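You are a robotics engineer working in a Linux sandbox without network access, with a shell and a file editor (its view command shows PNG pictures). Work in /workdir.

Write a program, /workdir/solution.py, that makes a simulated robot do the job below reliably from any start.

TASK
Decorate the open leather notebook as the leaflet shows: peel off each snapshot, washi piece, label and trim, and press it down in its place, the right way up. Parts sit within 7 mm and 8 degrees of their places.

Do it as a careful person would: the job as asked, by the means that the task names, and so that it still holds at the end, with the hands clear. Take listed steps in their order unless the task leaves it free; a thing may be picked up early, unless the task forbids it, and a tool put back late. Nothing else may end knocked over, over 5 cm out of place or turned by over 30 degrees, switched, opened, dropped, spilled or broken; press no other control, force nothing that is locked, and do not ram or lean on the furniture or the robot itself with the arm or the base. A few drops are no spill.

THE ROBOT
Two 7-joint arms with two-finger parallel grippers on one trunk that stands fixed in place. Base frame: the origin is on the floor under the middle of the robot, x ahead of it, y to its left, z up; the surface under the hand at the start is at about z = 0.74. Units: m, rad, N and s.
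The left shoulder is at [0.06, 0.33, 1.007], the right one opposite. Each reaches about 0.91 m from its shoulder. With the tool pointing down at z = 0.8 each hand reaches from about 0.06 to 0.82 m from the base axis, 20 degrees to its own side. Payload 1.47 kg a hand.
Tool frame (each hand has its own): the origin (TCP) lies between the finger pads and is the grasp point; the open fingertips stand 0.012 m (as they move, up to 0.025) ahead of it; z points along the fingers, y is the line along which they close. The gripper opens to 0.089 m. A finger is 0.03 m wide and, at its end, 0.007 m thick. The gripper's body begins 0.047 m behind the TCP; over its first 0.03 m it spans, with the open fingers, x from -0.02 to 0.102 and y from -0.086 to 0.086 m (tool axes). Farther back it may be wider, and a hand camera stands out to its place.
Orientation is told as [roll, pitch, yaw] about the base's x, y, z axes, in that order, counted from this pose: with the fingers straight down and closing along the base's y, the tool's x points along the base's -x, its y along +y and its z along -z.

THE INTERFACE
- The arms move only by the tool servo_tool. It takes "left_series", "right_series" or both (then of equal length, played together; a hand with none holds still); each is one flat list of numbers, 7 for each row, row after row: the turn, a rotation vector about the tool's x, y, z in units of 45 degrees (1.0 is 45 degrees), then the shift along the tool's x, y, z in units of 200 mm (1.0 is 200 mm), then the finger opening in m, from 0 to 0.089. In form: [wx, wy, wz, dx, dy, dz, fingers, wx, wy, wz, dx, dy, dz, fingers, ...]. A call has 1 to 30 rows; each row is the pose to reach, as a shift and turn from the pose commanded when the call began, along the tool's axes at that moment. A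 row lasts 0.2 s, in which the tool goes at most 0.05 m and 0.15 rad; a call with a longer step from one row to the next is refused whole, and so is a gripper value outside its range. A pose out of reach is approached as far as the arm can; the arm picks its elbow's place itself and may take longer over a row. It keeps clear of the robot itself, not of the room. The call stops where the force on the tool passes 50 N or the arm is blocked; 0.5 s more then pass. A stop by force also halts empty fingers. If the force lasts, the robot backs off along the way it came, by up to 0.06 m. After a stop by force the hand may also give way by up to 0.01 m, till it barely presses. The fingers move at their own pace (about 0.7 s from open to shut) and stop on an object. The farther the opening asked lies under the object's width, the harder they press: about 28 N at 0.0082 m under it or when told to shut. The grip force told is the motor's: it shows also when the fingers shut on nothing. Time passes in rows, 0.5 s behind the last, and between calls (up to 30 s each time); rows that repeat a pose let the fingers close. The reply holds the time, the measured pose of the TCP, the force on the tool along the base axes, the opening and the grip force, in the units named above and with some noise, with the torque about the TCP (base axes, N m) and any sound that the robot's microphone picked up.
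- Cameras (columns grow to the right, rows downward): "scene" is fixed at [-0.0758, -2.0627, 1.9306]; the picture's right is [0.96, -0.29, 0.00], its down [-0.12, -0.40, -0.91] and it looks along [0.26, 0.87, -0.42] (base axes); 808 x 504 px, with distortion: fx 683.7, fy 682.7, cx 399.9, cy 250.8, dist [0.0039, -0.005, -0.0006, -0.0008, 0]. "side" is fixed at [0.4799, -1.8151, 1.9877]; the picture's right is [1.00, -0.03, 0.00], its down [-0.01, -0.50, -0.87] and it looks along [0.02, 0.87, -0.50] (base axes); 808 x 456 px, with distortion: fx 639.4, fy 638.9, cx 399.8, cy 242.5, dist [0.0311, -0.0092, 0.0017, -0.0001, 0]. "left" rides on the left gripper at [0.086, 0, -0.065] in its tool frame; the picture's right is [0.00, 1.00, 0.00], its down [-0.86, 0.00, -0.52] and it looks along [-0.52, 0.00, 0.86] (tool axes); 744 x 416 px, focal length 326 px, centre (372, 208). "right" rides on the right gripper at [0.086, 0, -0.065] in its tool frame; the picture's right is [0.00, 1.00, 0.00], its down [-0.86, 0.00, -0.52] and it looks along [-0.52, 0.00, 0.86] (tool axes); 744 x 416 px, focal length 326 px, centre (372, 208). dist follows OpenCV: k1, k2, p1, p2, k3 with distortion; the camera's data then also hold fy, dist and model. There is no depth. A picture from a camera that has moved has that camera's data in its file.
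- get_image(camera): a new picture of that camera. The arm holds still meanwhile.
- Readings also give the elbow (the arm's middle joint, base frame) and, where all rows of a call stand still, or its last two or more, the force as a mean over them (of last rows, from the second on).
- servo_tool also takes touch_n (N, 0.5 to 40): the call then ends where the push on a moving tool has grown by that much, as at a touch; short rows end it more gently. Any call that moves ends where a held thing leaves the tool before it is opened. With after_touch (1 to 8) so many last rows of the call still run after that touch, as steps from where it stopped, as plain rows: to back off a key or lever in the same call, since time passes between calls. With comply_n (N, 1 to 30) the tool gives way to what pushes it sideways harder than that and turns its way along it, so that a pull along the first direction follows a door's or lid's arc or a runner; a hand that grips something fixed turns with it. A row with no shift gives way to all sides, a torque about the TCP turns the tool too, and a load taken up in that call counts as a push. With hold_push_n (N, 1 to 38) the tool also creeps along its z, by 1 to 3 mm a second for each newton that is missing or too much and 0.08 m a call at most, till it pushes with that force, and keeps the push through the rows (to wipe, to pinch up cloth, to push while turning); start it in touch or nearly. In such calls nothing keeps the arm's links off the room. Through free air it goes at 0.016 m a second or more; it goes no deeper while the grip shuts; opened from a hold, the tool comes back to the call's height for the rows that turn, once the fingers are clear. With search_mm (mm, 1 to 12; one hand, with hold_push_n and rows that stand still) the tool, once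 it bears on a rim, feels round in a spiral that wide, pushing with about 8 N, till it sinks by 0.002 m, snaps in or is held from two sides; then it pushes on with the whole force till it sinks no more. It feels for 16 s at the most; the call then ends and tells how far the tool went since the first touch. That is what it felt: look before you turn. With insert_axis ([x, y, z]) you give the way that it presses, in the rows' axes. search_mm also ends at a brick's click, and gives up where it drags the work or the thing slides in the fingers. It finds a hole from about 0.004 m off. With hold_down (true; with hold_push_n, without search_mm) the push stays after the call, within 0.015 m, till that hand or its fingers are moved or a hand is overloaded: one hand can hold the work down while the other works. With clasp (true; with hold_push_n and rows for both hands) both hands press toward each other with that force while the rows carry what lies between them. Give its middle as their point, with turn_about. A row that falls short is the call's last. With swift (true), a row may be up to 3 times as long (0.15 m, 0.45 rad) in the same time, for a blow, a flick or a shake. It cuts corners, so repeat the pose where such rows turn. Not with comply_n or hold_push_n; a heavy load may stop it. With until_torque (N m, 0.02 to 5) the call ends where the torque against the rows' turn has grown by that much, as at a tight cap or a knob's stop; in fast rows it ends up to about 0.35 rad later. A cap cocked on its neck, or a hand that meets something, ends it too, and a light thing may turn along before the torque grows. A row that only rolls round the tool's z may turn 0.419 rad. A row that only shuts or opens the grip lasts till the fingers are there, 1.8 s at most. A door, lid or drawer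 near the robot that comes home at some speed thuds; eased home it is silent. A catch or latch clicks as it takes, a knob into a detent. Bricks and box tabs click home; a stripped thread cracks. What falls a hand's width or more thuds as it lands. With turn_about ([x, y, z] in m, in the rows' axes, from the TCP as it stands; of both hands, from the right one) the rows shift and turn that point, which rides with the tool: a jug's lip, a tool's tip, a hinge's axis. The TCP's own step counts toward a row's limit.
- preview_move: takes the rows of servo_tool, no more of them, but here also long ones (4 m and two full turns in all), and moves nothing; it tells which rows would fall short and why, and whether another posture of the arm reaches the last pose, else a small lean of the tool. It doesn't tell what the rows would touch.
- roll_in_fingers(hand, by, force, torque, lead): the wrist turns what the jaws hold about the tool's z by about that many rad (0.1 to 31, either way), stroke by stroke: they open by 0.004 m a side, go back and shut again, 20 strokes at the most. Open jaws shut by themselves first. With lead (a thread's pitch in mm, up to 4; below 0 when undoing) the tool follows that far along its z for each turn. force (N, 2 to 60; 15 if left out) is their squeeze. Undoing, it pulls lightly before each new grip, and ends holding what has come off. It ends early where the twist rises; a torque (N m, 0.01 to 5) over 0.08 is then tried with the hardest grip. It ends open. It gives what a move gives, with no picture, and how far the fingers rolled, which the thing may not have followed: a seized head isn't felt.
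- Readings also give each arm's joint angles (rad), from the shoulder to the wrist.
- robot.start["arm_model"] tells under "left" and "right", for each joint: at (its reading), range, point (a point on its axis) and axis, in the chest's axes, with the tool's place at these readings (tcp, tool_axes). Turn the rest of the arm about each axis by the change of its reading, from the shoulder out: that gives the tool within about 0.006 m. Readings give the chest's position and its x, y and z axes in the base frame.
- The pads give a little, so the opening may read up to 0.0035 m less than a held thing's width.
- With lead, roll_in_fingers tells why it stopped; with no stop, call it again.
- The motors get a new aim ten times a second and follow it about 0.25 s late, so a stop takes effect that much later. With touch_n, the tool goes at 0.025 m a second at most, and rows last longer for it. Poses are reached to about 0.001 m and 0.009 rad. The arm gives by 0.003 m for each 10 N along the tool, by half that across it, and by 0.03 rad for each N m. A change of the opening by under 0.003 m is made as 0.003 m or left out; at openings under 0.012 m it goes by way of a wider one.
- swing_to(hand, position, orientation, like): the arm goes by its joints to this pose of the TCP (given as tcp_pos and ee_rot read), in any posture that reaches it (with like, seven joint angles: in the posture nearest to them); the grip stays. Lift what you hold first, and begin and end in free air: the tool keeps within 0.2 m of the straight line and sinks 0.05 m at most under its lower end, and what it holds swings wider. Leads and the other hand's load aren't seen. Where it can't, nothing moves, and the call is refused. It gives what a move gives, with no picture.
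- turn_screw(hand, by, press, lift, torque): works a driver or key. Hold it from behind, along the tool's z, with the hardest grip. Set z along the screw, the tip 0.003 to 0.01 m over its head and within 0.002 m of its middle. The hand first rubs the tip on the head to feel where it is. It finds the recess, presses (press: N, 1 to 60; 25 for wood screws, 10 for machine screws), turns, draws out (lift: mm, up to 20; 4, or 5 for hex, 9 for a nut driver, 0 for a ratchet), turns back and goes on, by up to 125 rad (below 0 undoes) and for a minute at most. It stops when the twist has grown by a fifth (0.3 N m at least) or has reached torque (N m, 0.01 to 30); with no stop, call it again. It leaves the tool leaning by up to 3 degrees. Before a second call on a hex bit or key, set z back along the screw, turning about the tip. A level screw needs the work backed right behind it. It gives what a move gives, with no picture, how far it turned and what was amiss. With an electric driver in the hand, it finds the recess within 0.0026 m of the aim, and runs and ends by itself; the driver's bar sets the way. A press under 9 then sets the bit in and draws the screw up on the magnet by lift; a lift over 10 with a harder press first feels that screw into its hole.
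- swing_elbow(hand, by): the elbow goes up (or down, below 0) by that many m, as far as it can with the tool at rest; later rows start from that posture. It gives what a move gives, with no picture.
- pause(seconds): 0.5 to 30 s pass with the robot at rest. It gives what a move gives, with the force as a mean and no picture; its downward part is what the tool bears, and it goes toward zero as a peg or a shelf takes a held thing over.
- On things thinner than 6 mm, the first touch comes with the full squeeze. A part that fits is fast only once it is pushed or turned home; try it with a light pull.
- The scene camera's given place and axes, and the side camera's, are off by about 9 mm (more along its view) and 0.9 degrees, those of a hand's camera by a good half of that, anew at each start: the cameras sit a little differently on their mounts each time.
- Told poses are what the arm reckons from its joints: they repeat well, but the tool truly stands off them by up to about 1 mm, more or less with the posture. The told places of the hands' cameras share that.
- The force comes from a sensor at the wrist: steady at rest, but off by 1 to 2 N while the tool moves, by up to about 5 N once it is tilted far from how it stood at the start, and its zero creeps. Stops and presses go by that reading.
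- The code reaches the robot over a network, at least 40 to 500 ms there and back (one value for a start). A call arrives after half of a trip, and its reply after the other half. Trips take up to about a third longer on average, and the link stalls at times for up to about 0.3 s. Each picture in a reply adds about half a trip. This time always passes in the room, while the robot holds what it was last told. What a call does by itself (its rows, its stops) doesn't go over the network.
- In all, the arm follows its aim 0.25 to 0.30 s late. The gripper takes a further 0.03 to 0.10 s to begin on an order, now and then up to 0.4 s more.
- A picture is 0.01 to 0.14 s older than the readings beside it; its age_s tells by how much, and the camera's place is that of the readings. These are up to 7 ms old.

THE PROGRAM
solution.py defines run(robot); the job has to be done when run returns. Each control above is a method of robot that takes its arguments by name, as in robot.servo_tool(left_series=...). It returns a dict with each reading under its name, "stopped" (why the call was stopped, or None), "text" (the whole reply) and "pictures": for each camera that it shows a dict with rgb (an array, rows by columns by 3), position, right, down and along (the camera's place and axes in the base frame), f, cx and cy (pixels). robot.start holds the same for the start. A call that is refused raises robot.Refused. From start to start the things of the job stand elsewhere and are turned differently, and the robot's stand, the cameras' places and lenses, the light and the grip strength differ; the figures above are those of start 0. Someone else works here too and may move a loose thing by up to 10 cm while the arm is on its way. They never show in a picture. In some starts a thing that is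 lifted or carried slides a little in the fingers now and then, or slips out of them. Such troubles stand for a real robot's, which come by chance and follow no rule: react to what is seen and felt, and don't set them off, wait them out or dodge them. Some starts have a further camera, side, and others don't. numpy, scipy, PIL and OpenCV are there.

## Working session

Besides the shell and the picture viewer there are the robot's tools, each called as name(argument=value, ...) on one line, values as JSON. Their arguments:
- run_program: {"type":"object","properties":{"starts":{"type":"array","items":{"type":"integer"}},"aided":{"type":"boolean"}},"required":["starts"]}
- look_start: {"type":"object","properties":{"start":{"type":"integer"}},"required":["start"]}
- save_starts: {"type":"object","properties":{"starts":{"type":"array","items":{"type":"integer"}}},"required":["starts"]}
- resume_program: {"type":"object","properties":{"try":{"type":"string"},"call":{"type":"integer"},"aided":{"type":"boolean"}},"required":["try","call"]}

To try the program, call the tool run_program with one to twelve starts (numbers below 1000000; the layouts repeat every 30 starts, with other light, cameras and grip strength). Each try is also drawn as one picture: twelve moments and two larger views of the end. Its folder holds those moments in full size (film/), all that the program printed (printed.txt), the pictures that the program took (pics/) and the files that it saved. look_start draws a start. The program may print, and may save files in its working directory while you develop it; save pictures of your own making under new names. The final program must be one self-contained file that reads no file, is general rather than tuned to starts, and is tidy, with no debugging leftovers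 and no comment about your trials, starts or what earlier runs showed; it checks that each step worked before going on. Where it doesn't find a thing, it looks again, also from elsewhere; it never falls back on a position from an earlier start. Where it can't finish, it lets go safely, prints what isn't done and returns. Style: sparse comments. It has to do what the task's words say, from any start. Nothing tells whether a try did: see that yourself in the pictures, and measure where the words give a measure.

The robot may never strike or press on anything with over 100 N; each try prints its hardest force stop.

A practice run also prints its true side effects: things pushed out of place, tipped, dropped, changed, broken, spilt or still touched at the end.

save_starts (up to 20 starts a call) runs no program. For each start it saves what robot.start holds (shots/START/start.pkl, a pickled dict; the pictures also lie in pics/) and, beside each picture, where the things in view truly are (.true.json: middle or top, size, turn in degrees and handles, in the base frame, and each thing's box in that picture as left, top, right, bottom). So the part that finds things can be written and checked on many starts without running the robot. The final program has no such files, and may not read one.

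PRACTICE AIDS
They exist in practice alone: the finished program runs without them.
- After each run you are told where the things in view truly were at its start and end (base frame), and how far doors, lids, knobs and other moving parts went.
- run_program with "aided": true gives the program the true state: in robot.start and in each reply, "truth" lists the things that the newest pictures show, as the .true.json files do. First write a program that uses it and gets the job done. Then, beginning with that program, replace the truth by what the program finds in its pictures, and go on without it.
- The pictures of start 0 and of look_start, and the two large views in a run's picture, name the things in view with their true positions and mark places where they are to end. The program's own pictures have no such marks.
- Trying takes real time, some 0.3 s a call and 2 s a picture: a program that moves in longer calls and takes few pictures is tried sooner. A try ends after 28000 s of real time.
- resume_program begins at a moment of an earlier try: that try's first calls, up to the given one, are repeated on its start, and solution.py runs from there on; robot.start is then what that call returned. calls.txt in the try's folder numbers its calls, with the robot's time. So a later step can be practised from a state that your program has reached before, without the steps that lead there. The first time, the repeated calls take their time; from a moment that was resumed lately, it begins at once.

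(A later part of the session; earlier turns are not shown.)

```bash
cd /workdir; cat src/a_head.py src/b_hand.py src/c_parts.py
```

```text
"""Decorates the open notebook as the leaflet shows, with the hand cameras as eyes."""
from collections import namedtuple

import cv2
import numpy as np
from scipy.ndimage import gaussian_filter1d, label, median_filter
from scipy.optimize import least_squares, linear_sum_assignment
from scipy.spatial.transform import Rotation

UP = np.array([0.0, 0.0, 1.0])
MM = 0.001


class Trouble(Exception):
    pass


def turn(axis, degrees):
    return Rotation.from_euler(axis, degrees, degrees=True).as_matrix()


class Frame(namedtuple("Frame", "origin yaw")):
    """A level frame: its origin in the base frame, and its turn in degrees."""

    def at(self, x=0.0, y=0.0, z=0.0):
        return self.origin + turn("z", self.yaw) @ np.array([x, y, z])

    def moved(self, x=0.0, y=0.0, z=0.0, yaw=0.0):
        return Frame(self.at(x, y, z), self.yaw + yaw)

    def local(self, point):
        return (point - self.origin) @ turn("z", self.yaw)


# ---------------------------------------------------------------- hands

DOWN = np.diag([-1.0, 1.0, -1.0])
CAMERA_PLACE = np.array([0.086, 0.0, -0.065])
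CAMERA_AXES = np.array([[0, 1, 0], [-0.857, 0, -0.515], [-0.515, 0, 0.857]]).T
# Hulls round a finger and its links, from the middle of the fingertip's inner edge.
FINGER = [[(x * MM, y * MM, z * MM) for x, z, out in sections for x in (x, -x) for y in (-2.5, out)]
          for sections in ([(17, 3, 10), (17, -50, 18)], [(20, -35, 22), (24, -70, 48)])]


def tip_ahead(width):
    """How far the fingertips stand ahead of the TCP; the fingers swing on links."""
    return np.sqrt(0.055 ** 2 - (width / 2 - 0.009) ** 2) - 0.030


class Pose(namedtuple("Pose", "tcp yaw lean width")):
    """Tool pose: yaw counts on past a full turn, lean tilts the fingers in their closing plane."""

    @property
    def axes(self):
        return turn("z", self.yaw) @ turn("x", self.lean) @ DOWN

    def shifted(self, by):
        return self._replace(tcp=self.tcp + by)


def tips_at(point, yaw, lean=0.0, width=0.0, side=0):
    """The pose with the point between the fingertips or, with side, at the edge of one of them."""
    axes = Pose(point, yaw, lean, width).axes
    return Pose(point - tip_ahead(width) * axes[:, 2] + side * width / 2 * axes[:, 1], yaw, lean, width)


class Hand:
    def __init__(self, robot, name):
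        self.robot, self.name = robot, name
        self.sign = 1 if name == "left" else -1
        self.mount = np.zeros(6)
        self.calibrated = False
        self.reply = robot.start
        wound = self.read("joint angles")[6] > 0
        self.pose = Pose(None, 360.0 * self.sign * wound, 0.0, min(self.read("grip_width"), 0.089))
        self.resync()

    def read(self, what):
        return np.array(self.reply[f"{self.name}_{what}"], float)

    def measured(self):
        return self.read("tcp_pos"), Rotation.from_euler("xyz", self.read("ee_rot")).as_matrix() @ DOWN

    def resync(self):
        tcp, self.axes = self.measured()
        yaw = np.degrees(np.arctan2(-self.axes[1, 0], -self.axes[0, 0]))
        yaw += 360 * round((self.pose.yaw - yaw) / 360)
        self.pose = Pose(tcp, yaw, np.degrees(np.arcsin(self.axes[2, 1])), self.pose.width)

    def rows(self, poses, step, turn_step):
        rows, last = [], self.pose
        for pose in poses:
            swing = np.hypot(pose.yaw - last.yaw, pose.lean - last.lean)
            count = int(max(1, np.ceil(np.linalg.norm(pose.tcp - last.tcp) / step), np.ceil(swing / turn_step)))
            for k in range(1, count + 1):
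                rows.append(Pose(*(a + (b - a) * k / count for a, b in zip(last[:3], pose[:3])), pose.width))
            last = pose
        return rows

    def series(self, rows):
        numbers = []
        for row in rows:
            numbers += [*Rotation.from_matrix(self.axes.T @ row.axes).as_rotvec() / (np.pi / 4),
                        *(row.tcp - self.pose.tcp) @ self.axes / 0.2, row.width]
        return {f"{self.name}_series": [float(x) for x in numbers]}

    def reaches(self, poses):
        try:
            return "fall short" not in self.robot.preview_move(**self.series(self.rows(poses, 1.0, 80.0)))["text"]
        except self.robot.Refused:
            return False

    def play(self, *poses, step=5 * MM):
        """Goes through the poses; the tool may be held back by what it presses on."""
        rows = self.rows(poses, step, 6.5)
        while rows:
            batch, rows = rows[:30], rows[30:]
            self.servo(**self.series(batch))
            self.pose, self.axes = batch[-1], batch[-1].axes

    def move(self, *poses, step=0.035, within=0.015):
        """Goes through free air, and makes up for what the arm missed of the last pose."""
        for _ in range(3):
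            self.play(*poses, step=step)
            self.resync()
            poses, step = poses[-1:], min(step, 0.01)
            twist = np.degrees(Rotation.from_matrix(poses[0].axes @ self.axes.T).magnitude())
            if np.linalg.norm(poses[0].tcp - self.pose.tcp) < within and twist < 1.5 + within / 0.01:
                return
        raise Trouble(f"the {self.name} hand does not reach its aim")

    def servo(self, **order):
        self.reply = self.robot.servo_tool(**order)
        if self.reply["stopped"]:
            self.resync()
            raise Trouble(f"the {self.name} hand was stopped: {self.reply['stopped']}")

    def feel(self, depth, force, step=1.5 * MM):
        """Goes straight down by at most depth. Returns whether it touched something."""
        start, rows = self.pose, self.rows([self.pose.shifted(-depth * UP)], step, 6.5)[:30]
        self.reply = self.robot.servo_tool(**self.series(rows), touch_n=force)
        stopped = self.reply["stopped"]
        if stopped and "as was asked" not in stopped:
            self.resync()
            raise Trouble(f"the {self.name} hand fell short: {stopped}")
        self.pose = start.shifted((self.read("tcp_pos")[2] - start.tcp[2]) * UP) if stopped else rows[-1]
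        return bool(stopped)

    def wiggle(self, degrees):
        rolls = [degrees, degrees, 0, -degrees, -degrees, 0, 0]
        series = [x for roll in rolls for x in (0, 0, roll / 45, 0, 0, 0, self.pose.width)]
        self.servo(**{f"{self.name}_series": series})

    def rise(self, height):
        if self.pose.tcp[2] < height:
            self.move(self.pose.shifted((height - self.pose.tcp[2]) * UP), within=0.04)

    def park(self):
        if self.pose.tcp[2] < 1.25:
            aside = Pose(np.array([0.37, 0.33 * self.sign, 1.30]), 180.0 * self.sign, 0.0, self.pose.width)
            self.rise(0.93)
            self.move(aside, step=0.045, within=0.25)
            self.reply = self.robot.swing_to(hand=self.name, position=aside.tcp.tolist(), orientation=[0, 0, np.pi],
                                             like=[0.0, -0.24, 0.0, 1.27, 0.0, 2.11, 0.0])
            self.pose = aside
            self.resync()


# ---------------------------------------------------------------- the kit and the leaflet's plan

TRIM = 5 * MM          # thickness of the trims
PAGE = 6 * MM          # height of the page over the board
SHELF_HALF = (32.5 * MM, 135 * MM)
SHELVES = [(x * MM, y * MM, z * MM) for x, z in [(-78.5, 34), (72.5, 66)] for y in (280, -280)]

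Part = namedtuple("Part", "name shape colour length width x y turn")
PLAN = [Part(name, shape, colour, *(v * MM for v in figures), turned) for name, shape, colour, *figures, turned in [
    ("snow snapshot", "paper", (160, 168, 175), 76, 58, -23.7, -67.8, 0),
    ("sunset snapshot", "paper", (135, 88, 82), 56, 78, 67.1, -55.0, 0),
    ("meadow snapshot", "paper", (135, 160, 130), 56, 78, -41.3, 55.4, 0),
    ("lake snapshot", "paper", (65, 72, 92), 80, 60, 57.4, 62.4, 0),
    ("teal washi", "paper", (183, 188, 184), 80, 16, 26.8, -54.7, -90),
    ("beige washi", "paper", (196, 175, 125), 80, 16, 2.4, 58.3, -90),
    ("blue washi", "paper", (70, 78, 125), 80, 16, 58.1, 16.9, 0),
    ("red washi", "paper", (210, 125, 115), 80, 16, -71.5, -59.8, -90),
    ("pink label", "paper", (215, 145, 168), 50, 18, -93.2, -72.8, -90),
    ("yellow label", "paper", (215, 165, 50), 50, 18, -86.1, 73.2, -90),
    ("wax seal", "disc", (160, 60, 62), 25, 25, -86.4, 25.7, 0),
    ("gold star", "star", (205, 165, 65), 26, 27, -43.4, -19.6, 0),
    ("purple heart", "heart", (155, 110, 178), 23, 26, -4.4, -19.5, 0),
    ("mint button", "disc", (115, 185, 168), 22, 22, -91.6, -24.3, 0),
]]


def overhang(part):
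    """How far a part stands out over the front of its shelf."""
    return 22 * MM if part.shape == "paper" else 4 * MM
```

```bash
cd /workdir; cat src/d_eyes.py
```

```text
# ---------------------------------------------------------------- seeing

class Outline(namedtuple("Outline", "points normals")):
    """Points along level edges, with the outward normal at each."""

    @classmethod
    def round(cls, corners, spacing, z=0.0, closed=True):
        corners = np.c_[corners, np.full(len(corners), z)]
        points, normals = [], []
        for a, b in list(zip(corners, np.roll(corners, -1, 0)))[:None if closed else -1]:
            length = np.linalg.norm(b - a)
            count = max(1, round(length / spacing))
            points += [a + (b - a) * (k + 0.5) / count for k in range(count)]
            normals += [np.cross(b - a, UP) / length] * count
        return cls(np.array(points), np.array(normals))

    @classmethod
    def box(cls, x0, x1, y0, y1, spacing, z=0.0, closed=True):
        return cls.round([(x0, y0), (x1, y0), (x1, y1), (x0, y1)], spacing, z, closed)

    @classmethod
    def join(cls, outlines):
        return cls(*(np.concatenate(column) for column in zip(*outlines)))


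class Picture:
    def __init__(self, hand, data, opening):
        self.hand, self.f, self.centre = hand, data["f"], np.array([data["cx"], data["cy"]])
        self.told = np.array(data["position"]), np.array([data["right"], data["down"], data["along"]]).T
        self.rgb = data["rgb"].astype(np.float32)
        fingers = np.zeros(self.rgb.shape[:2], np.uint8)
        for side in (1, -1):
            for section in FINGER:
                corners = [(x, side * (opening / 2 + y), tip_ahead(opening) + z) for x, y, z in section]
                pixels = self.pixels((np.array(corners) - CAMERA_PLACE) @ CAMERA_AXES, hand.mount)
                cv2.fillConvexPoly(fingers, cv2.convexHull(pixels.astype(np.int32)), 1)
        self.rgb[fingers > 0] = np.nan

    def pixels(self, told_points, mount):
        local = (told_points - mount[:3]) @ Rotation.from_rotvec(mount[3:]).as_matrix()
        return self.centre + self.f * local[..., :2] / np.maximum(local[..., 2:], 0.01)

    def project(self, points):
        return self.pixels((points - self.told[0]) @ self.told[1], self.hand.mount)

    def cast(self, pixels, height, mount):
        """Where the pixels' rays meet a level plane."""
        eye = self.told[0] + self.told[1] @ mount[:3]
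        axes = self.told[1] @ Rotation.from_rotvec(mount[3:]).as_matrix()
        rays = np.c_[(pixels - self.centre) / self.f, np.ones(len(pixels))] @ axes.T
        return eye + rays * ((height - eye[2]) / rays[:, 2:])

    def sample(self, points):
        """Colours at a grid of points; NaN where they are hidden or out of the picture."""
        pixels = (self.project(points) - 0.5).astype(np.float32)
        return cv2.remap(self.rgb, pixels, None, cv2.INTER_LINEAR, borderValue=(np.nan,) * 3)

    def plan(self, frame, half, pixel):
        x, y = np.mgrid[-half[0]:half[0] + 1, -half[1]:half[1] + 1] * pixel
        return self.sample(frame.origin + np.stack([x, y, 0 * x], -1) @ turn("z", frame.yaw).T)

    def edges(self, outline, frame, reach):
        """The pixels of the steepest fall in brightness across the outline, and the points they belong to."""
        points, normals = frame.origin + outline.points @ turn("z", frame.yaw).T, outline.normals @ turn("z", frame.yaw).T
        stretch = np.linalg.norm(self.project(points + MM * normals) - self.project(points), axis=1) / MM
        offsets = np.arange(-reach - 2, reach + 2.1, 0.5) / stretch[:, None]
        tone = self.sample(points[:, None] + offsets[..., None] * normals[:, None]).mean(-1)
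        fall = gaussian_filter1d(-np.gradient(tone, axis=1), 1.2, axis=1)
        rows, at = np.arange(len(points)), 2 + np.argmax(np.nan_to_num(fall[:, 2:-2]), axis=1)
        before, peak, after = (fall[rows, at + k] for k in (-1, 0, 1))
        good = np.isfinite(fall).all(1) & (peak > 0.04 * tone[rows, at]) & (peak > before) & (peak > after)
        shift = 0.25 * (before - after)[good] / (before - 2 * peak + after)[good] / stretch[good]
        found = points[good] + (offsets[rows, at][good] + shift)[:, None] * normals[good]
        return self.project(found), Outline(outline.points[good], outline.normals[good] * stretch[good, None])


Match = namedtuple("Match", "frame score")
BOOK_OUTLINE = Outline.box(-0.105, 0.105, -0.110, 0.110, 0.01)
PAGE_RIMS = Outline.join([Outline.box(-0.1056, 0.105, y0, y1, 3 * MM) for y0, y1 in [(-0.110, -0.0002), (0.0002, 0.110)]])
SHELF_OUTLINE = Outline.join([Outline.box(x - SHELF_HALF[0], x + SHELF_HALF[0], y - SHELF_HALF[1], y + SHELF_HALF[1], 0.025, z)
                              for x, y, z in SHELVES])


def outline_of(part):
    if part.shape == "paper":
        return Outline.box(-part.length / 2, part.length / 2, -part.width / 2, part.width / 2, 4 * MM)
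    t = np.linspace(0, 2 * np.pi, 10 if part.shape == "star" else 30, endpoint=False)
    corners = np.c_[np.cos(t), np.sin(t)]
    if part.shape == "star":
        corners[1::2] *= 0.5
    if part.shape == "heart":
        corners = np.c_[13 * np.cos(t) - 5 * np.cos(2 * t) - 2 * np.cos(3 * t) - np.cos(4 * t), np.sin(t) ** 3]
    corners = ((corners - corners.min(0)) / np.ptp(corners, axis=0) - 0.5) * (part.length, part.width)
    return Outline.round(corners, 3 * MM, TRIM)


def around(degrees, step):
    return np.arange(-degrees, degrees + step / 2, step)


def contrast(inner, outer, bright):
    step = (inner - outer) / (inner + outer + 30)
    step = step.mean(-1) if bright else np.sqrt((step ** 2).mean(-1))
    return step / (np.abs(step) + 0.15)


def unlikeness(seen, colour, slack=0.1):
    """How far two colours lie apart, with little weight on how bright they are."""
    ratio = np.log((seen + 20) / (np.array(colour) + 20))
    return 2 * np.maximum(ratio.std(-1) - slack, 0) + 0.15 * np.maximum(np.abs(ratio.mean(-1)) - 3 * slack, 0)


def search(pictures, outline, guess, reach, turns, pixel, colour=None, bright=False):
    """The level shift and turn from the guess at which the outline shows best in the pictures."""
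    steps = np.ceil(np.ones(2) * reach / pixel).astype(int)
    rim = int(np.linalg.norm(outline.points[:, :2], axis=1).max() / pixel) + 4
    size, best = 2 * steps + 1, Match(guess, -np.inf)
    plans = {z: [picture.plan(guess.moved(z=z), steps + rim, pixel) for picture in pictures]
             for z in set(outline.points[:, 2])}
    tones = np.array(plans[outline.points[0, 2]]).mean(-1)
    white = np.percentile(np.r_[tones[tones > 0], 50], 90)

    def window(plan, cell):
        i, j = rim + np.round(cell[:2]).astype(int)
        return plan[i:i + size[0], j:j + size[1]]

    for yaw in turns:
        total, seen, inside = np.zeros(size), np.zeros(size), np.zeros((*size, 3))
        for z, point, normal in zip(outline.points[:, 2], *(column @ turn("z", yaw).T for column in outline)):
            for plan in plans[z]:
                value = contrast(*(window(plan, point / pixel + side * 1.4 * normal) for side in (-1, 1)), bright)
                visible = np.isfinite(value)
                total += np.where(visible, value, 0)
                seen += visible
                if colour:
                    inside += np.nan_to_num(window(plan, 0.6 * point / pixel)) * visible[..., None]
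        score = total / np.maximum(seen, 0.4 * len(outline.points))
        if colour:
            score -= unlikeness(inside / np.maximum(seen, 1)[..., None] * 230 / white, colour)
        at = np.unravel_index(np.argmax(score), score.shape)
        if score[at] > best.score:
            best = Match(guess.moved(*(at - steps) * pixel, yaw=yaw), score[at])
    return best


def fit_pages(pictures, starts, calibrate=False):
    """Fits the notebook to the rims of its pages; to calibrate, also the camera's seat on its mount."""
    hand, book = pictures[0].hand, starts[0]
    spread = np.array([10, 10, 2, 0.5] + [2.5, 2.5, 2.5, 4.5, 4.5, 4.5] * calibrate)
    for reach in (4, 6, 4, 3) if calibrate else (4, 3):
        found = []
        for picture, start in zip(pictures, starts):
            # Where the notebook's side faces the camera, it hides the step in brightness.
            clear = ((start.local(picture.told[0]) - PAGE_RIMS.points) * PAGE_RIMS.normals).sum(1) < 0
            clear |= np.abs(PAGE_RIMS.points[:, 1]) < MM
            found.append(picture.edges(Outline(PAGE_RIMS.points[clear], PAGE_RIMS.normals[clear]), start, reach))

        def unpack(v):
            return book.moved(*v[:2] * MM, yaw=v[2]), v[4:] * MM if calibrate else hand.mount

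        def misses(v):
            frame, mount = unpack(v)
            gaps = [((frame.local(picture.cast(pixels, frame.origin[2], mount)) - rim.points) * rim.normals).sum(1)
                    for picture, (pixels, rim) in zip(pictures, found)]
            return np.r_[0.7 * np.arcsinh((np.concatenate(gaps) - v[3]) / 0.7), v / spread]

        solution = least_squares(misses, np.r_[np.zeros(4), hand.mount / MM][:len(spread)])
        book, hand.mount = unpack(solution.x)
        starts = [book] * len(pictures)
    normals = np.concatenate([rim.normals for _, rim in found])[np.abs(solution.fun[:-len(spread)]) < 0.8]
    return Match(book, np.count_nonzero(normals[:, :2], axis=0).min())


def shelf_items(pictures, shelf):
    """What lies on a white shelf: the middle of its front end, how far back it reaches, its width and its colour."""
    pixel, margin = 1.5 * MM, 3
    picture = min(pictures, key=lambda p: np.linalg.norm(p.told[0] - shelf.origin))
    plan = picture.plan(shelf, (round(SHELF_HALF[0] / pixel), round(SHELF_HALF[1] / pixel) - 2), pixel)[margin:] + 10
    # Towards the back, each part ends in a sharp step up to white; a shadow fades out.
    steps = (plan[3:] / plan[:-3]).max(-1) > 1.18
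    runs, count = label(median_filter(steps.any(0), 3))
    for columns in (np.flatnonzero(runs == k + 1) for k in range(count)):
        back = int(np.percentile([np.flatnonzero(np.r_[True, column])[-1] for column in steps.T[columns]], 70))
        middle = plan[:, columns[len(columns) // 4:len(columns) - len(columns) // 4]]
        colour = 240 * middle[:max(back - 2, 1)].mean((0, 1)) / np.nan_to_num(middle, nan=1).max(0).mean(0) - 10
        yield (shelf.moved(-SHELF_HALF[0], (columns.mean() - len(runs) // 2) * pixel),
               (back + margin - 1) * pixel, len(columns) * pixel, np.nan_to_num(colour))


def sort_out(pictures, book, parts):
    """The frames of those parts that lie on the shelves."""
    board = search(pictures, SHELF_OUTLINE, book, 0.12, around(21, 1.5), 4 * MM, bright=True).frame
    board = search(pictures, SHELF_OUTLINE, board, 6 * MM, around(1, 0.25), 1.5 * MM, bright=True).frame
    items = [item for shelf in SHELVES for item in shelf_items(pictures, board.moved(*shelf))]
    costs = np.zeros((len(parts), len(items)))
    for i, part in enumerate(parts):
        for j, (_, back, width, colour) in enumerate(items):
            costs[i, j] = (abs(back - part.length + overhang(part)) / 0.04 + abs(width - part.width) / 0.03 +
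                           unlikeness(colour, part.colour, slack=0))
    return {parts[i]: items[j][0].moved(parts[i].length / 2 - overhang(parts[i]))
            for i, j in zip(*linear_sum_assignment(costs.clip(max=1.0))) if costs[i, j] < 1.0}
```

```bash
cd /workdir; cat src/e_sheet.py src/f_job.py
```

```text
# ---------------------------------------------------------------- handling paper

BITE = 9 * MM          # how far the lower finger goes under a tab
GRIP = 11.5 * MM       # how much of the tab then lies between the shut fingers
SLOT = 4 * MM          # an opening that guides a flap without holding it
UPRIGHT = 97

# yaw: of the tool, from the part; side: which finger is the lower one; pick, lay: the fingers' dip in degrees
Grasp = namedtuple("Grasp", "hand yaw side pick lay")


class Sheet:
    """Tool poses for a paper part at a frame. The third with the tab is a flap that folds up at a hinge."""

    def __init__(self, part, frame, grasp):
        self.flap = part.length / 3
        self.hinge = frame.moved(self.flap - part.length / 2)
        self.yaw, self.side = frame.yaw + grasp.yaw, grasp.side

    def pose(self, x, z, dip, width=0.0):
        return tips_at(self.hinge.at(x, 0, z), self.yaw, (90 - dip) * self.side, width, self.side)

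    def under(self, raised, dip, width, bite=BITE, slack=0.5 * MM):
        """The lower finger under the end of the flap, which is raised by so many degrees."""
        t, d = np.radians([raised, dip])
        return self.pose(-self.flap * np.cos(t) + bite * np.cos(d) - slack * np.sin(d),
                         self.flap * np.sin(t) - bite * np.sin(d) - slack * np.cos(d), dip, width)

    def scoop(self, dip):
        """Slides a finger under the tab, raises the flap to the fingers' dip and shuts on it."""
        gap = max(16 * MM, 3 * MM + (BITE * np.sin(np.radians(dip)) + 1.5 * MM) / np.cos(np.radians(dip)))
        widths = [gap, *np.arange(gap, 0.02, -0.008)[1:]]
        raised = [dip - np.degrees(np.arcsin(min(width / 2 / self.flap, 1))) for width in widths]
        way = [self.under(0, dip, gap, bite, 3 * MM) for bite in (-10 * MM, BITE)]
        way += [self.under(share * raised[0], dip, gap) for share in (0, 0.5)]
        way += [self.under(angle, dip, width) for angle, width in zip(raised, widths)]
        return way + [way[-1]._replace(width=width) for width in (0.012, 0.0, 0.0)]

    def unroll(self, dip):
        """From hanging with its far end on the surface to lying flat but for the flap."""
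        d, rest, free = np.radians(dip), 2 * self.flap, self.flap - GRIP
        x0, z0, bow = rest * (1 - np.cos(d)), rest * np.sin(d), rest * d / 3
        return [self.pose(x - free * np.cos(d), z + free * np.sin(d), dip)
                for x, z in [(x0, z0), (0.55 * x0, 0.85 * z0), (0.3 * bow * d, bow), (0, 0)]]

    def stand_up(self, dip):
        free = self.flap - GRIP
        return [self.pose(-free * np.cos(d), free * np.sin(d), np.degrees(d)) for d in np.radians(np.linspace(dip, UPRIGHT, 4)[1:])]

    def astride(self, z, width):
        """The fingers on both sides of the upright flap, the front one over the hinge."""
        return tips_at(self.hinge.at(z=z), self.yaw, (90 - UPRIGHT) * self.side, width, -self.side)

    def pin(self, depth):
        """Loosened a little, the fingers slide down the flap and press on the part."""
        return [self.stand_up(90)[-1]._replace(width=SLOT), self.astride(0, SLOT), *[self.astride(-depth, SLOT)] * 3]

    def spread(self, depth):
        """The front finger stays while the other lets the flap down; the arm lags the fingers by a row."""
        widths = np.linspace(SLOT, self.flap + 6 * MM, 5)
        return [self.astride(-depth, ahead)._replace(width=width) for ahead, width in zip([*widths[1:], widths[-1]], widths)]


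# ---------------------------------------------------------------- the job

WORKSPACE = Frame(np.array([0.50, 0.0, 0.755]), 0.0)
SURVEY_SPOTS = [(0.38, 0.22), (0.30, 0.33), (0.48, 0.20)]
SEEN = 0.25            # least score of an outline that is really there
BOOK_SEEN = 0.42
RIM_SEEN = 15          # least count of rim points that fit, each way
PRESS = 19.0


def view(frame, grasp, width=0.06):
    return tips_at(frame.at(z=0.09), frame.yaw + grasp.yaw, 10 * grasp.side, width)


def pinpoint(picture, part, guess):
    """The part's frame in a picture from close by, or None."""
    outline, turning = outline_of(part), part.shape != "disc"
    rough = search([picture], outline, guess, 16 * MM, around(10 * turning, 2), MM, part.colour)
    if rough.score > SEEN:
        return search([picture], outline, rough.frame, 2 * MM, around(2 * turning, 0.5), 0.5 * MM).frame


class Job:
    def __init__(self, robot):
        self.robot = robot
        self.hands = [Hand(robot, "left"), Hand(robot, "right")]
        self.book = WORKSPACE
        self.shelved = {}
        self.depth = 8 * MM

    def target(self, part):
        return self.book.moved(part.x, part.y, yaw=part.turn)

    def sits(self, part, frame, shift=7 * MM, degrees=8):
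        target = self.target(part)
        return np.linalg.norm(target.local(frame.origin)) <= shift and abs(frame.yaw - target.yaw) <= degrees

    def make_room(self, hand):
        for other in self.hands:
            if other is not hand:
                other.park()

    # ------------------------------------------------------------ looking

    def look(self, hand):
        data = self.robot.get_image(camera=hand.name)["pictures"][hand.name]
        return Picture(hand, data, float(hand.read("grip_width")))

    def overlook(self, hands, x, y, spread):
        """Pictures from high up, with the hands to both sides of a spot."""
        for hand in hands:
            spot = np.array([x, y + spread * hand.sign, self.book.origin[2] + 0.39])
            hand.rise(self.book.origin[2] + 0.2)
            hand.move(Pose(spot, 360 * int(hand.pose.yaw / 340), 0.0, hand.pose.width), step=0.045, within=0.1)
        return [self.look(hand) for hand in hands]

    def spot_book(self, pictures):
        guess = Frame(np.r_[WORKSPACE.origin[:2], self.book.origin[2]], 0.0)
        match = max((search([picture], BOOK_OUTLINE, guess, (0.22, 0.32), around(36, 3), 3 * MM, bright=True)
                     for picture in pictures), key=lambda m: m.score)
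        if match.score > BOOK_SEEN:
            self.book = match.frame
        return match.score > BOOK_SEEN

    def find_book(self, hands):
        if not any(self.spot_book(self.overlook(hands, x, 0, spread)) for x, spread in SURVEY_SPOTS):
            raise Trouble("the notebook is not to be seen")

    def view_shelves(self, count):
        self.find_book(self.hands)
        return self.overlook(self.hands, *self.book.at(-0.10 - 0.03 * count)[:2], 0.25 + 0.03 * count)

    def rough_book(self, picture, reach):
        return search([picture], BOOK_OUTLINE, self.book, reach, around(4, 1), 1.5 * MM, bright=True).frame

    def track_book(self, picture):
        """Follows the notebook, which lies loose. Returns whether it showed where it was expected."""
        match = fit_pages([picture], [self.book])
        if match.score < RIM_SEEN or np.linalg.norm(match.frame.origin - self.book.origin) > 1.5 * MM:
            match = max(match, fit_pages([picture], [self.rough_book(picture, 0.015)]), key=lambda m: m.score)
        if match.score >= RIM_SEEN:
            self.book = match.frame
        return match.score >= RIM_SEEN

    def hover(self, hand, part, pose_over):
        """Goes to a pose over the part's place, and looks where the notebook lies now."""
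        for _ in range(3):
            hand.move(pose_over(self.target(part)))
            picture = self.look(hand)
            if self.track_book(picture):
                return picture
            self.find_book([hand])
        raise Trouble("the notebook is not where it was seen")

    def touch_page(self, hand):
        hand.move(tips_at(self.book.at(0, 0.03 * hand.sign, 0.04), 90 * hand.sign))
        if not hand.feel(0.08, 3, 4 * MM):
            raise Trouble("the page is not to be felt")
        hand.move(hand.pose.shifted(5 * MM * UP))
        hand.feel(0.012, 4)
        self.book = Frame(np.r_[self.book.origin[:2], hand.read("tcp_pos")[2] - tip_ahead(0)], self.book.yaw)
        hand.rise(hand.pose.tcp[2] + 0.03)

    def calibrate(self, overview):
        """Learns how the camera sits on its mount, from views of the notebook all round."""
        hand, pictures = overview.hand, [overview]
        for yaw, lean in [(90, 20), (90, -20), (180, 0), (270, 20), (270, -20)]:
            for back in (0.0, 0.04, 0.08):
                aim = self.book.at(-back, back * hand.sign / 2)
                pose = tips_at(aim, self.book.yaw + yaw * hand.sign, lean, 0.089)
                pose = pose.shifted(0.02 * pose.axes[:, 0] - 0.11 * pose.axes[:, 2])
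                if hand.reaches([pose]):
                    hand.move(pose, within=0.03)
                    pictures.append(self.look(hand))
                    break
        match = fit_pages(pictures, [self.rough_book(picture, 0.025) for picture in pictures], calibrate=True)
        if len(pictures) < 3 or match.score < 3 * RIM_SEEN * len(pictures):
            raise Trouble(f"the {hand.name} camera's views of the notebook do not agree")
        self.book = match.frame

    def prepare(self, count):
        overviews = self.view_shelves(count)
        for overview in overviews:
            self.make_room(overview.hand)
            if overview is overviews[0]:
                self.touch_page(overview.hand)
                self.spot_book(overviews)
            self.calibrate(overview)
        self.shelved = sort_out(overviews, self.book, PLAN)
        return True

    def find(self, part, count):
        """Roughly where the part lies: on a shelf, or else near its place."""
        if count or part not in self.shelved:
            overviews = self.view_shelves(count + 1)
            self.shelved = sort_out(overviews, self.book, PLAN[PLAN.index(part):])
        return self.shelved.get(part, self.target(part))

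    # ------------------------------------------------------------ choosing a grasp

    def route(self, part, source, grasp):
        """The outermost poses that the hand has to reach for a part."""
        def pose(frame, x, y, z, dip=90, yaw=0):
            return tips_at(frame.at(x, y, z), frame.yaw + grasp.yaw + yaw, (90 - dip) * grasp.side)

        target, end, side = self.target(part), part.length / 2, max(0, part.width / 2 - 15 * MM)
        if part.shape != "paper":
            return [pose(frame, 0, 0, z, yaw=yaw) for frame in (source, target) for z, yaw in [(0.1, 0), (-0.005, 5), (0.1, -5)]]
        return [view(source, grasp, 0), pose(source, -end - 0.012, 0, 0.04, grasp.pick),
                pose(source, -end - 0.008, 0, -0.01, grasp.pick, 4), pose(source, 0.04 - end, 0, 0.08, grasp.pick, -4),
                pose(target, end - 0.03, 0, 0.15, grasp.lay), pose(target, end - 0.03, 0, 0.06, grasp.lay, 4),
                pose(target, 0.01 - end, 0, 0, grasp.lay, -4), pose(target, 0.015 - end, 0, 0, 100),
                *(pose(target, x, y, 0) for x, y in [(-end, side), (end, side), (end, -side), (-end, -side)]),
                pose(target, 0, 0, 0.11)]

    def choose(self, part, source):
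        if part.shape != "paper":
            kinds = [[(yaw, 0, 90, 90) for yaw in (180, 0, 360, -180)]]
        else:
            dips = [32, 40, 48, 56] if part.length < 0.06 else [50, 58, 68]
            kinds = [[(180, side, dip, 68) for side in (1, -1)] for dip in dips]
        for options in kinds:
            for hand in sorted(self.hands, key=lambda h: -h.sign * self.book.local(source.origin)[1]):
                self.make_room(hand)
                for yaw, side, pick, lay in options:
                    grasp = Grasp(hand, yaw * hand.sign + 90 * side, side, pick, lay)
                    if hand.reaches(self.route(part, source, grasp)):
                        return grasp
        raise Trouble("it is out of reach")

    # ------------------------------------------------------------ paper parts

    def peel(self, part, grasp, source):
        hand, sheet = grasp.hand, Sheet(part, source, grasp)
        start, *scoop = sheet.scoop(grasp.pick)
        hand.move(start.shifted(0.03 * UP))
        hand.move(start, step=0.015, within=1.5 * MM)
        unloaded = hand.read("force")
        hand.play(*scoop)
        hand.play(hand.pose.shifted(source.at(1.5 * MM, 0, 5 * MM) - source.origin), step=3 * MM)
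        for degrees in (3, 4, 5, 7):
            if np.linalg.norm(hand.read("force") - unloaded) > 1.8:
                hand.wiggle(degrees)
        flat, *lifting = sheet.unroll(grasp.pick)[::-1]
        hand.play(*(pose.shifted(hand.pose.tcp - flat.tcp) for pose in lifting), step=6 * MM)
        hand.rise(self.book.origin[2] + 0.115 + part.length)
        if hand.read("grip_width") < 0.15 * MM:
            raise Trouble("it is not between the fingers")

    def lay(self, part, grasp):
        hand = grasp.hand
        self.hover(hand, part, lambda target: Sheet(part, target, grasp).unroll(grasp.lay)[0].shifted(0.085 * UP))
        flat = Outline.box(6 * MM - part.length / 6, part.length / 2, -part.width / 2, part.width / 2, 2 * MM, closed=False)
        aim = self.target(part)
        for last in (False, False, True):
            sheet = Sheet(part, aim, grasp)
            way = sheet.unroll(grasp.lay)
            hand.move(way[0].shifted(0.01 * UP), step=0.02, within=2 * MM)
            hand.play(*way, step=6 * MM)
            picture = self.look(hand)
            self.track_book(picture)
            match = search([picture], flat, self.target(part), 14 * MM, [0], 0.5 * MM, part.colour)
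            if last or match.score < SEEN or self.sits(part, match.frame, 3.5 * MM):
                break
            hand.play(*way[-2::-1], way[0].shifted(0.01 * UP), step=6 * MM)
            aim = Frame(aim.origin + self.target(part).origin - match.frame.origin, match.frame.yaw)
        hand.play(*sheet.stand_up(grasp.lay))
        hand.play(*sheet.pin(0.7 * self.depth))
        hand.play(*sheet.spread(0.5 * self.depth))
        hand.move(hand.pose.shifted(0.02 * UP), step=7 * MM)
        return self.target(part)

    # ------------------------------------------------------------ trims

    def move_trim(self, part, grasp, source):
        hand = grasp.hand

        def over(frame, height, width):
            return tips_at(frame.at(z=height), frame.yaw + grasp.yaw, 0, width)

        hand.move(over(source, 0.012, part.width + 0.014), within=1.5 * MM)
        hand.play(over(source, 1.2 * MM, part.width + 0.014), step=4 * MM)
        hand.play(*(hand.pose._replace(width=part.width - squeeze) for squeeze in (2 * MM, 8 * MM)))
        hand.play(hand.pose.shifted(5 * MM * UP))
        hand.rise(self.book.origin[2] + 0.14)
        if hand.read("grip_width") < part.width - 5 * MM:
            raise Trouble("it is not between the fingers")
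        shut = hand.pose.width
        self.hover(hand, part, lambda target: over(target, 0.10, shut))
        target = self.target(part)
        hand.move(over(target, 0.012, shut), within=1.5 * MM)
        hand.play(over(target, 1.2 * MM, shut), step=4 * MM)
        hand.play(hand.pose._replace(width=part.width + 8 * MM))
        hand.move(hand.pose.shifted(0.012 * UP), step=5 * MM)
        return self.inspect(part, grasp)

    # ------------------------------------------------------------ every part

    def inspect(self, part, grasp):
        picture = self.hover(grasp.hand, part, lambda target: view(target, grasp))
        frame = pinpoint(picture, part, self.target(part))
        if frame is None:
            raise Trouble("it does not show at its place")
        return frame

    def press(self, part, grasp, frame):
        hand, paper = grasp.hand, part.shape == "paper"
        side = part.width / 2 - 15 * MM
        rows = [side, -side] if side > 3 * MM else [0]
        spots = [(x * part.length / 3, y) for k, x in enumerate([0, 1, -1] if paper else [0]) for y in rows[::(-1) ** k]]

        def over(spot, height):
            return tips_at(frame.at(*spot, height + TRIM * (not paper)), frame.yaw + grasp.yaw)

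        hand.move(over(spots[0], 0.012), within=2 * MM)
        unloaded, last = hand.read("force")[2], spots[0]
        for spot in spots:
            for _ in range(3):
                hand.play(*[over(last, 6 * MM)] * 2, over(spot, 6 * MM), *[over(spot, -self.depth)] * 3, step=0.012)
                force, last = hand.read("force")[2] - unloaded, spot
                self.depth = np.clip(self.depth + (PRESS - force) * 0.3 * MM, 3 * MM, 14 * MM)
                if force > 0.7 * PRESS:
                    break
            else:
                raise Trouble("it could not be pressed down firmly")
        hand.move(hand.pose.shifted(0.025 * UP))

    def stick(self, part, guess):
        grasp = self.choose(part, guess)
        grasp.hand.move(view(guess, grasp))
        frame = pinpoint(self.look(grasp.hand), part, guess)
        if frame is None:
            raise Trouble("it is not where it was seen")
        if part.shape != "paper":
            for _ in range(3):
                if not self.sits(part, frame, 3 * MM, 4.5):
                    frame = self.move_trim(part, grasp, frame)
        elif frame.origin[2] > self.book.origin[2] + 0.02:
            self.peel(part, grasp, frame)
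            frame = self.lay(part, grasp)
        self.press(part, grasp, frame)
        return self.sits(part, self.inspect(part, grasp))

    def let_go(self):
        """Sets down what a hand may still hold, and draws the hands back."""
        for hand in self.hands:
            try:
                hand.resync()
                if hand.pose.tcp[2] < 1.25:
                    if hand.read("grip_width") > hand.pose.width + 0.15 * MM and hand.read("gripper_force") > 5:
                        hand.feel(hand.pose.tcp[2] - self.book.origin[2], 3, 8 * MM)
                    hand.play(hand.pose._replace(width=min(float(hand.read("grip_width")) + 0.03, 0.089)))
                    hand.move(hand.pose.shifted(-0.03 * hand.axes[:, 2]), step=0.01, within=0.03)
                    hand.rise(0.95)
            except (Trouble, self.robot.Refused) as trouble:
                print(f"Drawing back: {trouble}")

    def attempt(self, name, step, tries):
        for count in range(tries):
            try:
                return step(count)
            except (Trouble, self.robot.Refused) as trouble:
                print(f"{name}: {trouble}")
                self.let_go()
        return False


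def run(robot):
    job = Job(robot)
    left = [part.name for part in PLAN]
    if job.attempt("Getting ready", job.prepare, 2):
        left = [part.name for part in PLAN
                if not job.attempt(part.name, lambda count: job.stick(part, job.find(part, count)), 3)]
    for hand in job.hands:
        job.attempt("Parking", lambda _: hand.park(), 2)
    print(f"Not done: {', '.join(left)}" if left else "All parts are pressed down in their places.")
```

```bash
cd /workdir; cat exp/dbg.py exp/r39.py
```

```text
# ======== practice wrapper
import time as _time
np.set_printoptions(precision=1,suppress=True,linewidth=200)
KNOWN={}; CUR=[None,None]
class Spy:
    def __init__(self,robot): self.r=robot; self.start=robot.start; self.Refused=robot.Refused; self.t=0; self.n=0; self.note(robot.start)
    def note(self,r):
        for t in r.get('truth',None) or []: KNOWN[t['name']]=t
        if 'time_s' in r: self.t=r['time_s']
        return r
    def __getattr__(self,k):
        def call(**a):
            self.n+=1; r=self.note(getattr(self.r,k)(**a))
            if r.get('stopped') and 'as was asked' not in r['stopped']: print('    STOP',self.t,r['stopped'])
            snd=[l for l in r['text'].split('\n') if 'sound' in l or 'heard' in l]
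            if snd: print('    SOUND',self.t,snd)
            return r
        return call
def _true(key):
    for n,t in KNOWN.items():
        if key in n: return t
def _book():
    t=_true('notebook'); return t and Frame(np.array([*t['centre'][:2],0.753]),t['yaw']+90)
def _part(part):
    t=_true(part.name.split()[0])
    return t and Frame(np.array([*t['centre'][:2],t['foot_top_z'][0]]),t['yaw']+(0 if 'washi' in part.name or 'label' in part.name else 90))
def _diff(true,f): return '' if not true or not f else f'{true.local(f.origin)*1e3} {f.yaw-true.yaw:.1f}'
def _wrap(owner,name,after):
    old=getattr(owner,name) if owner else globals()[name]
    def new(*a,**k):
        r=old(*a,**k); after(r,*a,**k); return r
    setattr(owner,name,new) if owner else globals().__setitem__(name,new)
LAST=[]
def _s(r,*a,**k): LAST.append(r); del LAST[:-3]
_wrap(None,'search',_s)
FIT=[None]
def _f(r,*a,**k): FIT[0]=r
_wrap(None,'fit_pages',_f)
def _T(job): return f'[{job.robot.t:.0f}s #{job.robot.n}]'
_wrap(Job,'spot_book',lambda r,j,p: print(_T(j),'spot_book',r,round(LAST[-1].score,2),_diff(_book(),j.book)))
_wrap(Job,'calibrate',lambda r,j,p: print(_T(j),'calibrated',p.hand.name,p.hand.mount*1e3,FIT[0].score,j.book.origin*1e3,_diff(_book(),j.book)))
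_wrap(None,'sort_out',lambda r,pics,b,parts: print('  shelved',len(r),'of',len(parts),'missing',[p.name for p in parts if p not in r],'max err',max([np.linalg.norm(_part(p).origin-f.origin)*1e3 for p,f in r.items() if _part(p)]+[0])))
_wrap(Job,'track_book',lambda r,j,p: print('   ',_T(j),'book',r,FIT[0].score,j.book.origin[:2]*1e3,round(j.book.yaw,1),'err',_diff(_book(),j.book)))
_wrap(Job,'choose',lambda r,j,p,s: (CUR.__setitem__(0,p),CUR.__setitem__(1,j),print(_T(j),p.name,r.hand.name,r[1:])))
def _p(r,pic,part,guess):
    sc=LAST[-2 if r else -1].score; j=CUR[1]
    on=r and r.origin[2]<j.book.origin[2]+.02
    print('   ',_T(j),'pinpoint',round(sc,2),'from guess',_diff(guess,r),'err',_diff(_part(part),r),('TRUE OFF '+_diff(_book().moved(part.x,part.y,yaw=part.turn),_part(part))) if on and _book() else '')
_wrap(None,'pinpoint',_p)
_old_search=search
def search(pictures,outline,guess,reach,*a,**k):
    r=_old_search(pictures,outline,guess,reach,*a,**k)
    if np.ndim(reach)==0 and abs(reach-.014)<1e-6: print('    flat',round(r.score,2),_diff(guess,r.frame))
    return r
_play=Hand.play; FORCES=[]
def play(self,*p,**k):
    _play(self,*p,**k); FORCES.append(self.read('force').round(0))
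Hand.play=play
def _forces(tag):
    def f(r,j,part,g,*a):
        print('   ',_T(j),tag,'w',g.hand.read('grip_width')*1e3,' '.join('%d,%d,%d'%tuple(x) for x in FORCES if np.abs(x).max()>2.5)); FORCES.clear()
    return f
for _n in('peel','lay','press','move_trim'): _wrap(Job,_n,_forces(_n))
_wrap(Hand,'wiggle',lambda r,h,d: print('    wiggle',d,h.read('force')))
import pickle as _pickle, os as _os
_look=Job.look; SHOT=[0]
def look(self,hand):
    p=_look(self,hand); p.meta=dict(told=p.told,f=p.f,centre=p.centre,rgb=np.nan_to_num(p.rgb).astype(np.uint8),nan=np.isnan(p.rgb[...,0]),mount=hand.mount,truth=dict(KNOWN),book=tuple(self.book),t=self.robot.t); return p
Job.look=look
def _keep(kind,pic,part,guess):
    if KNOWN: SHOT[0]+=1; _pickle.dump(dict(pic.meta,kind=kind,part=part.name,guess=tuple(guess)),open(f'shot{SHOT[0]:03d}.pkl','wb'))
_wrap(None,'pinpoint',lambda r,pic,part,guess:_keep('pin',pic,part,guess))
def _s2(r,pics,outline,guess,reach,*a,**k):
    if np.ndim(reach)==0 and abs(reach-.014)<1e-6: _keep('flat',pics[0],CUR[0],guess)
_wrap(None,'search',_s2)
def _stage(self,*p,**k):
    if globals().get('STAGES') and CUR[0] and self.read('tcp_pos')[2]<.80:
        self.robot.get_image(camera=self.name); t=_true(CUR[0].name.split()[0]); part=CUR[0]
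        print('      stage',self.robot.t,'F',self.read('force'),'w',self.read('grip_width')*1e3,'tipz',round((self.read('tcp_pos')[2]-tip_ahead(self.read('grip_width'))*-self.axes[2,2]-.753)*1e3,1),_diff(_book().moved(part.x,part.y,yaw=part.turn),_part(part)),t['tilt'],t['foot_top_z'],_book().origin[:2]*1e3)
_wrap(Hand,'play',lambda r,*a,**k:_stage(*a,**k))
_run=run
def run(robot):
    if 'RESUME' in globals():
        robot.start=robot.servo_tool(**{RESUME['hand']+'_series':[0,0,0,0,0,0,RESUME['width']]})
        def prepare(self,count):
            self.book=Frame(np.array([*RESUME['book'],.753]),0.)
            for h in self.hands:
                h.mount=np.array(RESUME[h.name])*1e-3; h.pose=h.pose._replace(yaw=180.*h.sign); h.resync()
            xy=dict(lake=(58,297),meadow=(46,192),sunset=(46,-192),snow=(56,-297),yellow=(45,382),pink=(45,-382),beige=(-92,215),teal=(-92,165),red=(-92,-165),blue=(-92,-215),wax=(-103,290),gold=(-102,360),purple=(-103,-290),mint=(-103,-360))
            self.shelved={p:self.book.moved(*np.array(xy[p.name.split()[0]])*1e-3,.066 if xy[p.name.split()[0]][0]>0 else .034) for p in PLAN}
            return True
        Job.prepare=prepare
    if 'ONLY' in globals(): PLAN[:]=[p for k in ONLY for p in PLAN if p.name.split()[0]==k]
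    if globals().get('NOPRESS'): Job.press=lambda *a:None
    spy=Spy(robot); _run(spy); print('END',spy.t,spy.n,_time.process_time())
RESUME=dict(hand='right',width=0.089,book=(.59,.15),left=[3.4,-1.2,.3,1,-6.9,-3.9],right=[4.4,3.4,-6.1,-4.9,-2.5,-1.7])
```

resume_program(try="055_start39", call=57, aided=true)

```text
start 39: the program ran to its end; ended at 231 s after 112 calls; force stops 0; side effects: none; picture: runs/056_start39/film.png
truly, at the start (base frame, m): small lake snapshot middle [0.648, 0.447, 0.819], turned -90.0 degrees; small meadow snapshot middle [0.636, 0.342, 0.819], turned -90.0 degrees; small sunset snapshot middle [0.636, -0.042, 0.819], turned -90.0 degrees; small snow snapshot middle [0.646, -0.147, 0.819], turned -90.0 degrees; long beige washi piece middle [0.498, 0.365, 0.787], turned 0.0 degrees; long teal washi piece middle [0.498, 0.315, 0.787], turned 0.0 degrees; long red washi piece middle [0.498, -0.015, 0.787], turned 0.0 degrees; long blue washi piece middle [0.498, -0.065, 0.787], turned 0.0 degrees; yellow caption label middle [0.635, 0.532, 0.819], turned 0.0 degrees; pink caption label middle [0.635, -0.232, 0.819], turned 0.0 degrees; stick-on wax seal middle [0.487, 0.44, 0.79], turned -90.0 degrees; stick-on gold star middle [0.488, 0.51, 0.79], turned -90.0 degrees; stick-on purple heart middle [0.487, -0.14, 0.79], turned -90.0 degrees; stick-on mint button middle [0.487, -0.21, 0.79], turned -90.0 degrees; sticker project board middle [0.555, 0.15, 0.779], turned -90.0 degrees; open leather notebook middle [0.59, 0.15, 0.75], turned -90.0 degrees
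truly, at the end (base frame, m): small lake snapshot middle [0.653, 0.218, 0.753], turned -90.0 degrees; small meadow snapshot middle [0.636, 0.342, 0.819], turned -90.0 degrees; small sunset snapshot middle [0.636, -0.042, 0.819], turned -90.0 degrees; small snow snapshot middle [0.646, -0.147, 0.819], turned -90.0 degrees; long beige washi piece middle [0.498, 0.365, 0.787], turned 0.0 degrees; long teal washi piece middle [0.498, 0.315, 0.787], turned 0.0 degrees; long red washi piece middle [0.498, -0.015, 0.787], turned 0.0 degrees; long blue washi piece middle [0.498, -0.065, 0.787], turned 0.0 degrees; yellow caption label middle [0.503, 0.226, 0.753], turned -90.0 degrees; pink caption label middle [0.492, 0.086, 0.753], turned -91.0 degrees; stick-on wax seal middle [0.487, 0.44, 0.79], turned -90.0 degrees; stick-on gold star middle [0.488, 0.51, 0.79], turned -90.0 degrees; stick-on purple heart middle [0.487, -0.14, 0.79], turned -90.0 degrees; stick-on mint button middle [0.487, -0.21, 0.79], turned -90.0 degrees; sticker project board middle [0.555, 0.15, 0.779], turned -90.0 degrees; open leather notebook middle [0.586, 0.156, 0.75], turned -91.0 degrees
ess [-0.5 -0.   0. ] 0.0 err [-0.5 -0.   0. ] 0.0 
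    [144s #37] peel w 0.5 
    [147s #39] book True 74 [591.1 152.1] 0.0 err [1.1 0.1 0. ] 0.0
      stage 151.8 F [-0.8 -2.4  5.5] w 0.5 tipz 6.9 [8.2 2.1 0. ] 0.0 6 [0.753, 0.769] [590. 153.]
    [152s #43] book True 55 [590.5 152.2] -0.1 err [ 0.5 -0.8  0. ] -0.1
    flat 0.47 [ 3. -1.  0.] 0.0
      stage 154.1 F [0.4 0.2 3.4] w 0.5 tipz 5.9 [11.7  1.   0. ] 1.0 6 [0.753, 0.77] [590. 156.]
      stage 156.4 F [-2.2  0.2 12.7] w 0.5 tipz 1.0 [11.7  1.   0. ] 1.0 6 [0.753, 0.77] [590. 156.]
      stage 158.3 F [-0.7 -1.9  7.6] w 22.4 tipz 1.4 [3.7 0.9 0. ] 1.0 6 [0.753, 0.757] [590. 156.]
      stage 159.9 F [-0.3  0.2 -0.1] w 22.1 tipz 17.4 [3.7 0.9 0. ] 1.0 0 [0.753, 0.754] [590. 156.]
    [160s #51] lay w 22.1 -1,-2,6 0,0,3 -2,0,13 -1,-2,8
    [162s #53] book True 74 [590.5 156.4] -0.5 err [0.5 0.4 0. ] 0.5
    [162s #53] pinpoint 0.54 from guess [3.5 0.5 0. ] 0.5 err [ 0.2 -0.5  0. ] -0.0 TRUE OFF [3.7 0.9 0. ] 1.0
[162s #54] lake snapshot left (270, 1, 50, 68)
    [166s #56] pinpoint 0.59 from guess [-1.5  0.5  0. ] 0.5 err [-1.5  0.5  0. ] 0.5 
    [178s #62] peel w 0.5 
    [180s #64] book True 92 [589.8 155.1] -0.5 err [-0.2 -1.   0. ] 0.5
      stage 184.9 F [1.2 0.2 4.1] w 0.5 tipz 16.0 [12.6 -1.4  0. ] 0.0 0 [0.753, 0.778] [588. 156.]
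    [185s #68] book False 7 [589.8 155.1] -0.5 err [ 1.8 -0.9  0. ] -0.5
    flat 0.64 [0.5 0.5 0. ] 0.0
      stage 187.2 F [1.1 0.1 4.6] w 0.5 tipz 16.9 [15.5 -0.1  0. ] 0.0 0 [0.753, 0.78] [588. 156.]
      stage 189.9 F [ 1.7 -0.7 15.7] w 0.5 tipz 4.9 [14.5 -0.1  0. ] 0.0 0 [0.753, 0.78] [588. 156.]
      stage 191.8 F [1.  0.  8.4] w 32.800000000000004 tipz -0.2 [8.5 0.8 0. ] 1.0 0 [0.753, 0.753] [586. 156.]
      stage 193.3 F [ 0.2 -0.4  0.5] w 32.0 tipz 16.1 [8.5 0.8 0. ] 1.0 0 [0.753, 0.753] [586. 156.]
      stage 194.6 F [ 0.  -0.4  0.1] w 32.0 tipz 16.2 [8.5 0.8 0. ] 1.0 0 [0.753, 0.753] [586. 156.]
      stage 195.6 F [-0.1 -0.3  0. ] w 32.0 tipz 16.2 [8.5 0.8 0. ] 1.0 0 [0.753, 0.753] [586. 156.]
lake snapshot: the left hand does not reach its aim
      stage 196.9 F [ 0.1 -0.4  0.1] w 61.9 tipz 20.2 [8.5 0.8 0. ] 1.0 0 [0.753, 0.753] [586. 156.]
Drawing back: the left hand does not reach its aim
lake snapshot: the left hand does not reach its aim
lake snapshot: the left hand does not reach its aim
Parking: the left hand does not reach its aim
Parking: the left hand does not reach its aim
Not done: pink label, lake snapshot
END 230.5 111 1.46235881
```

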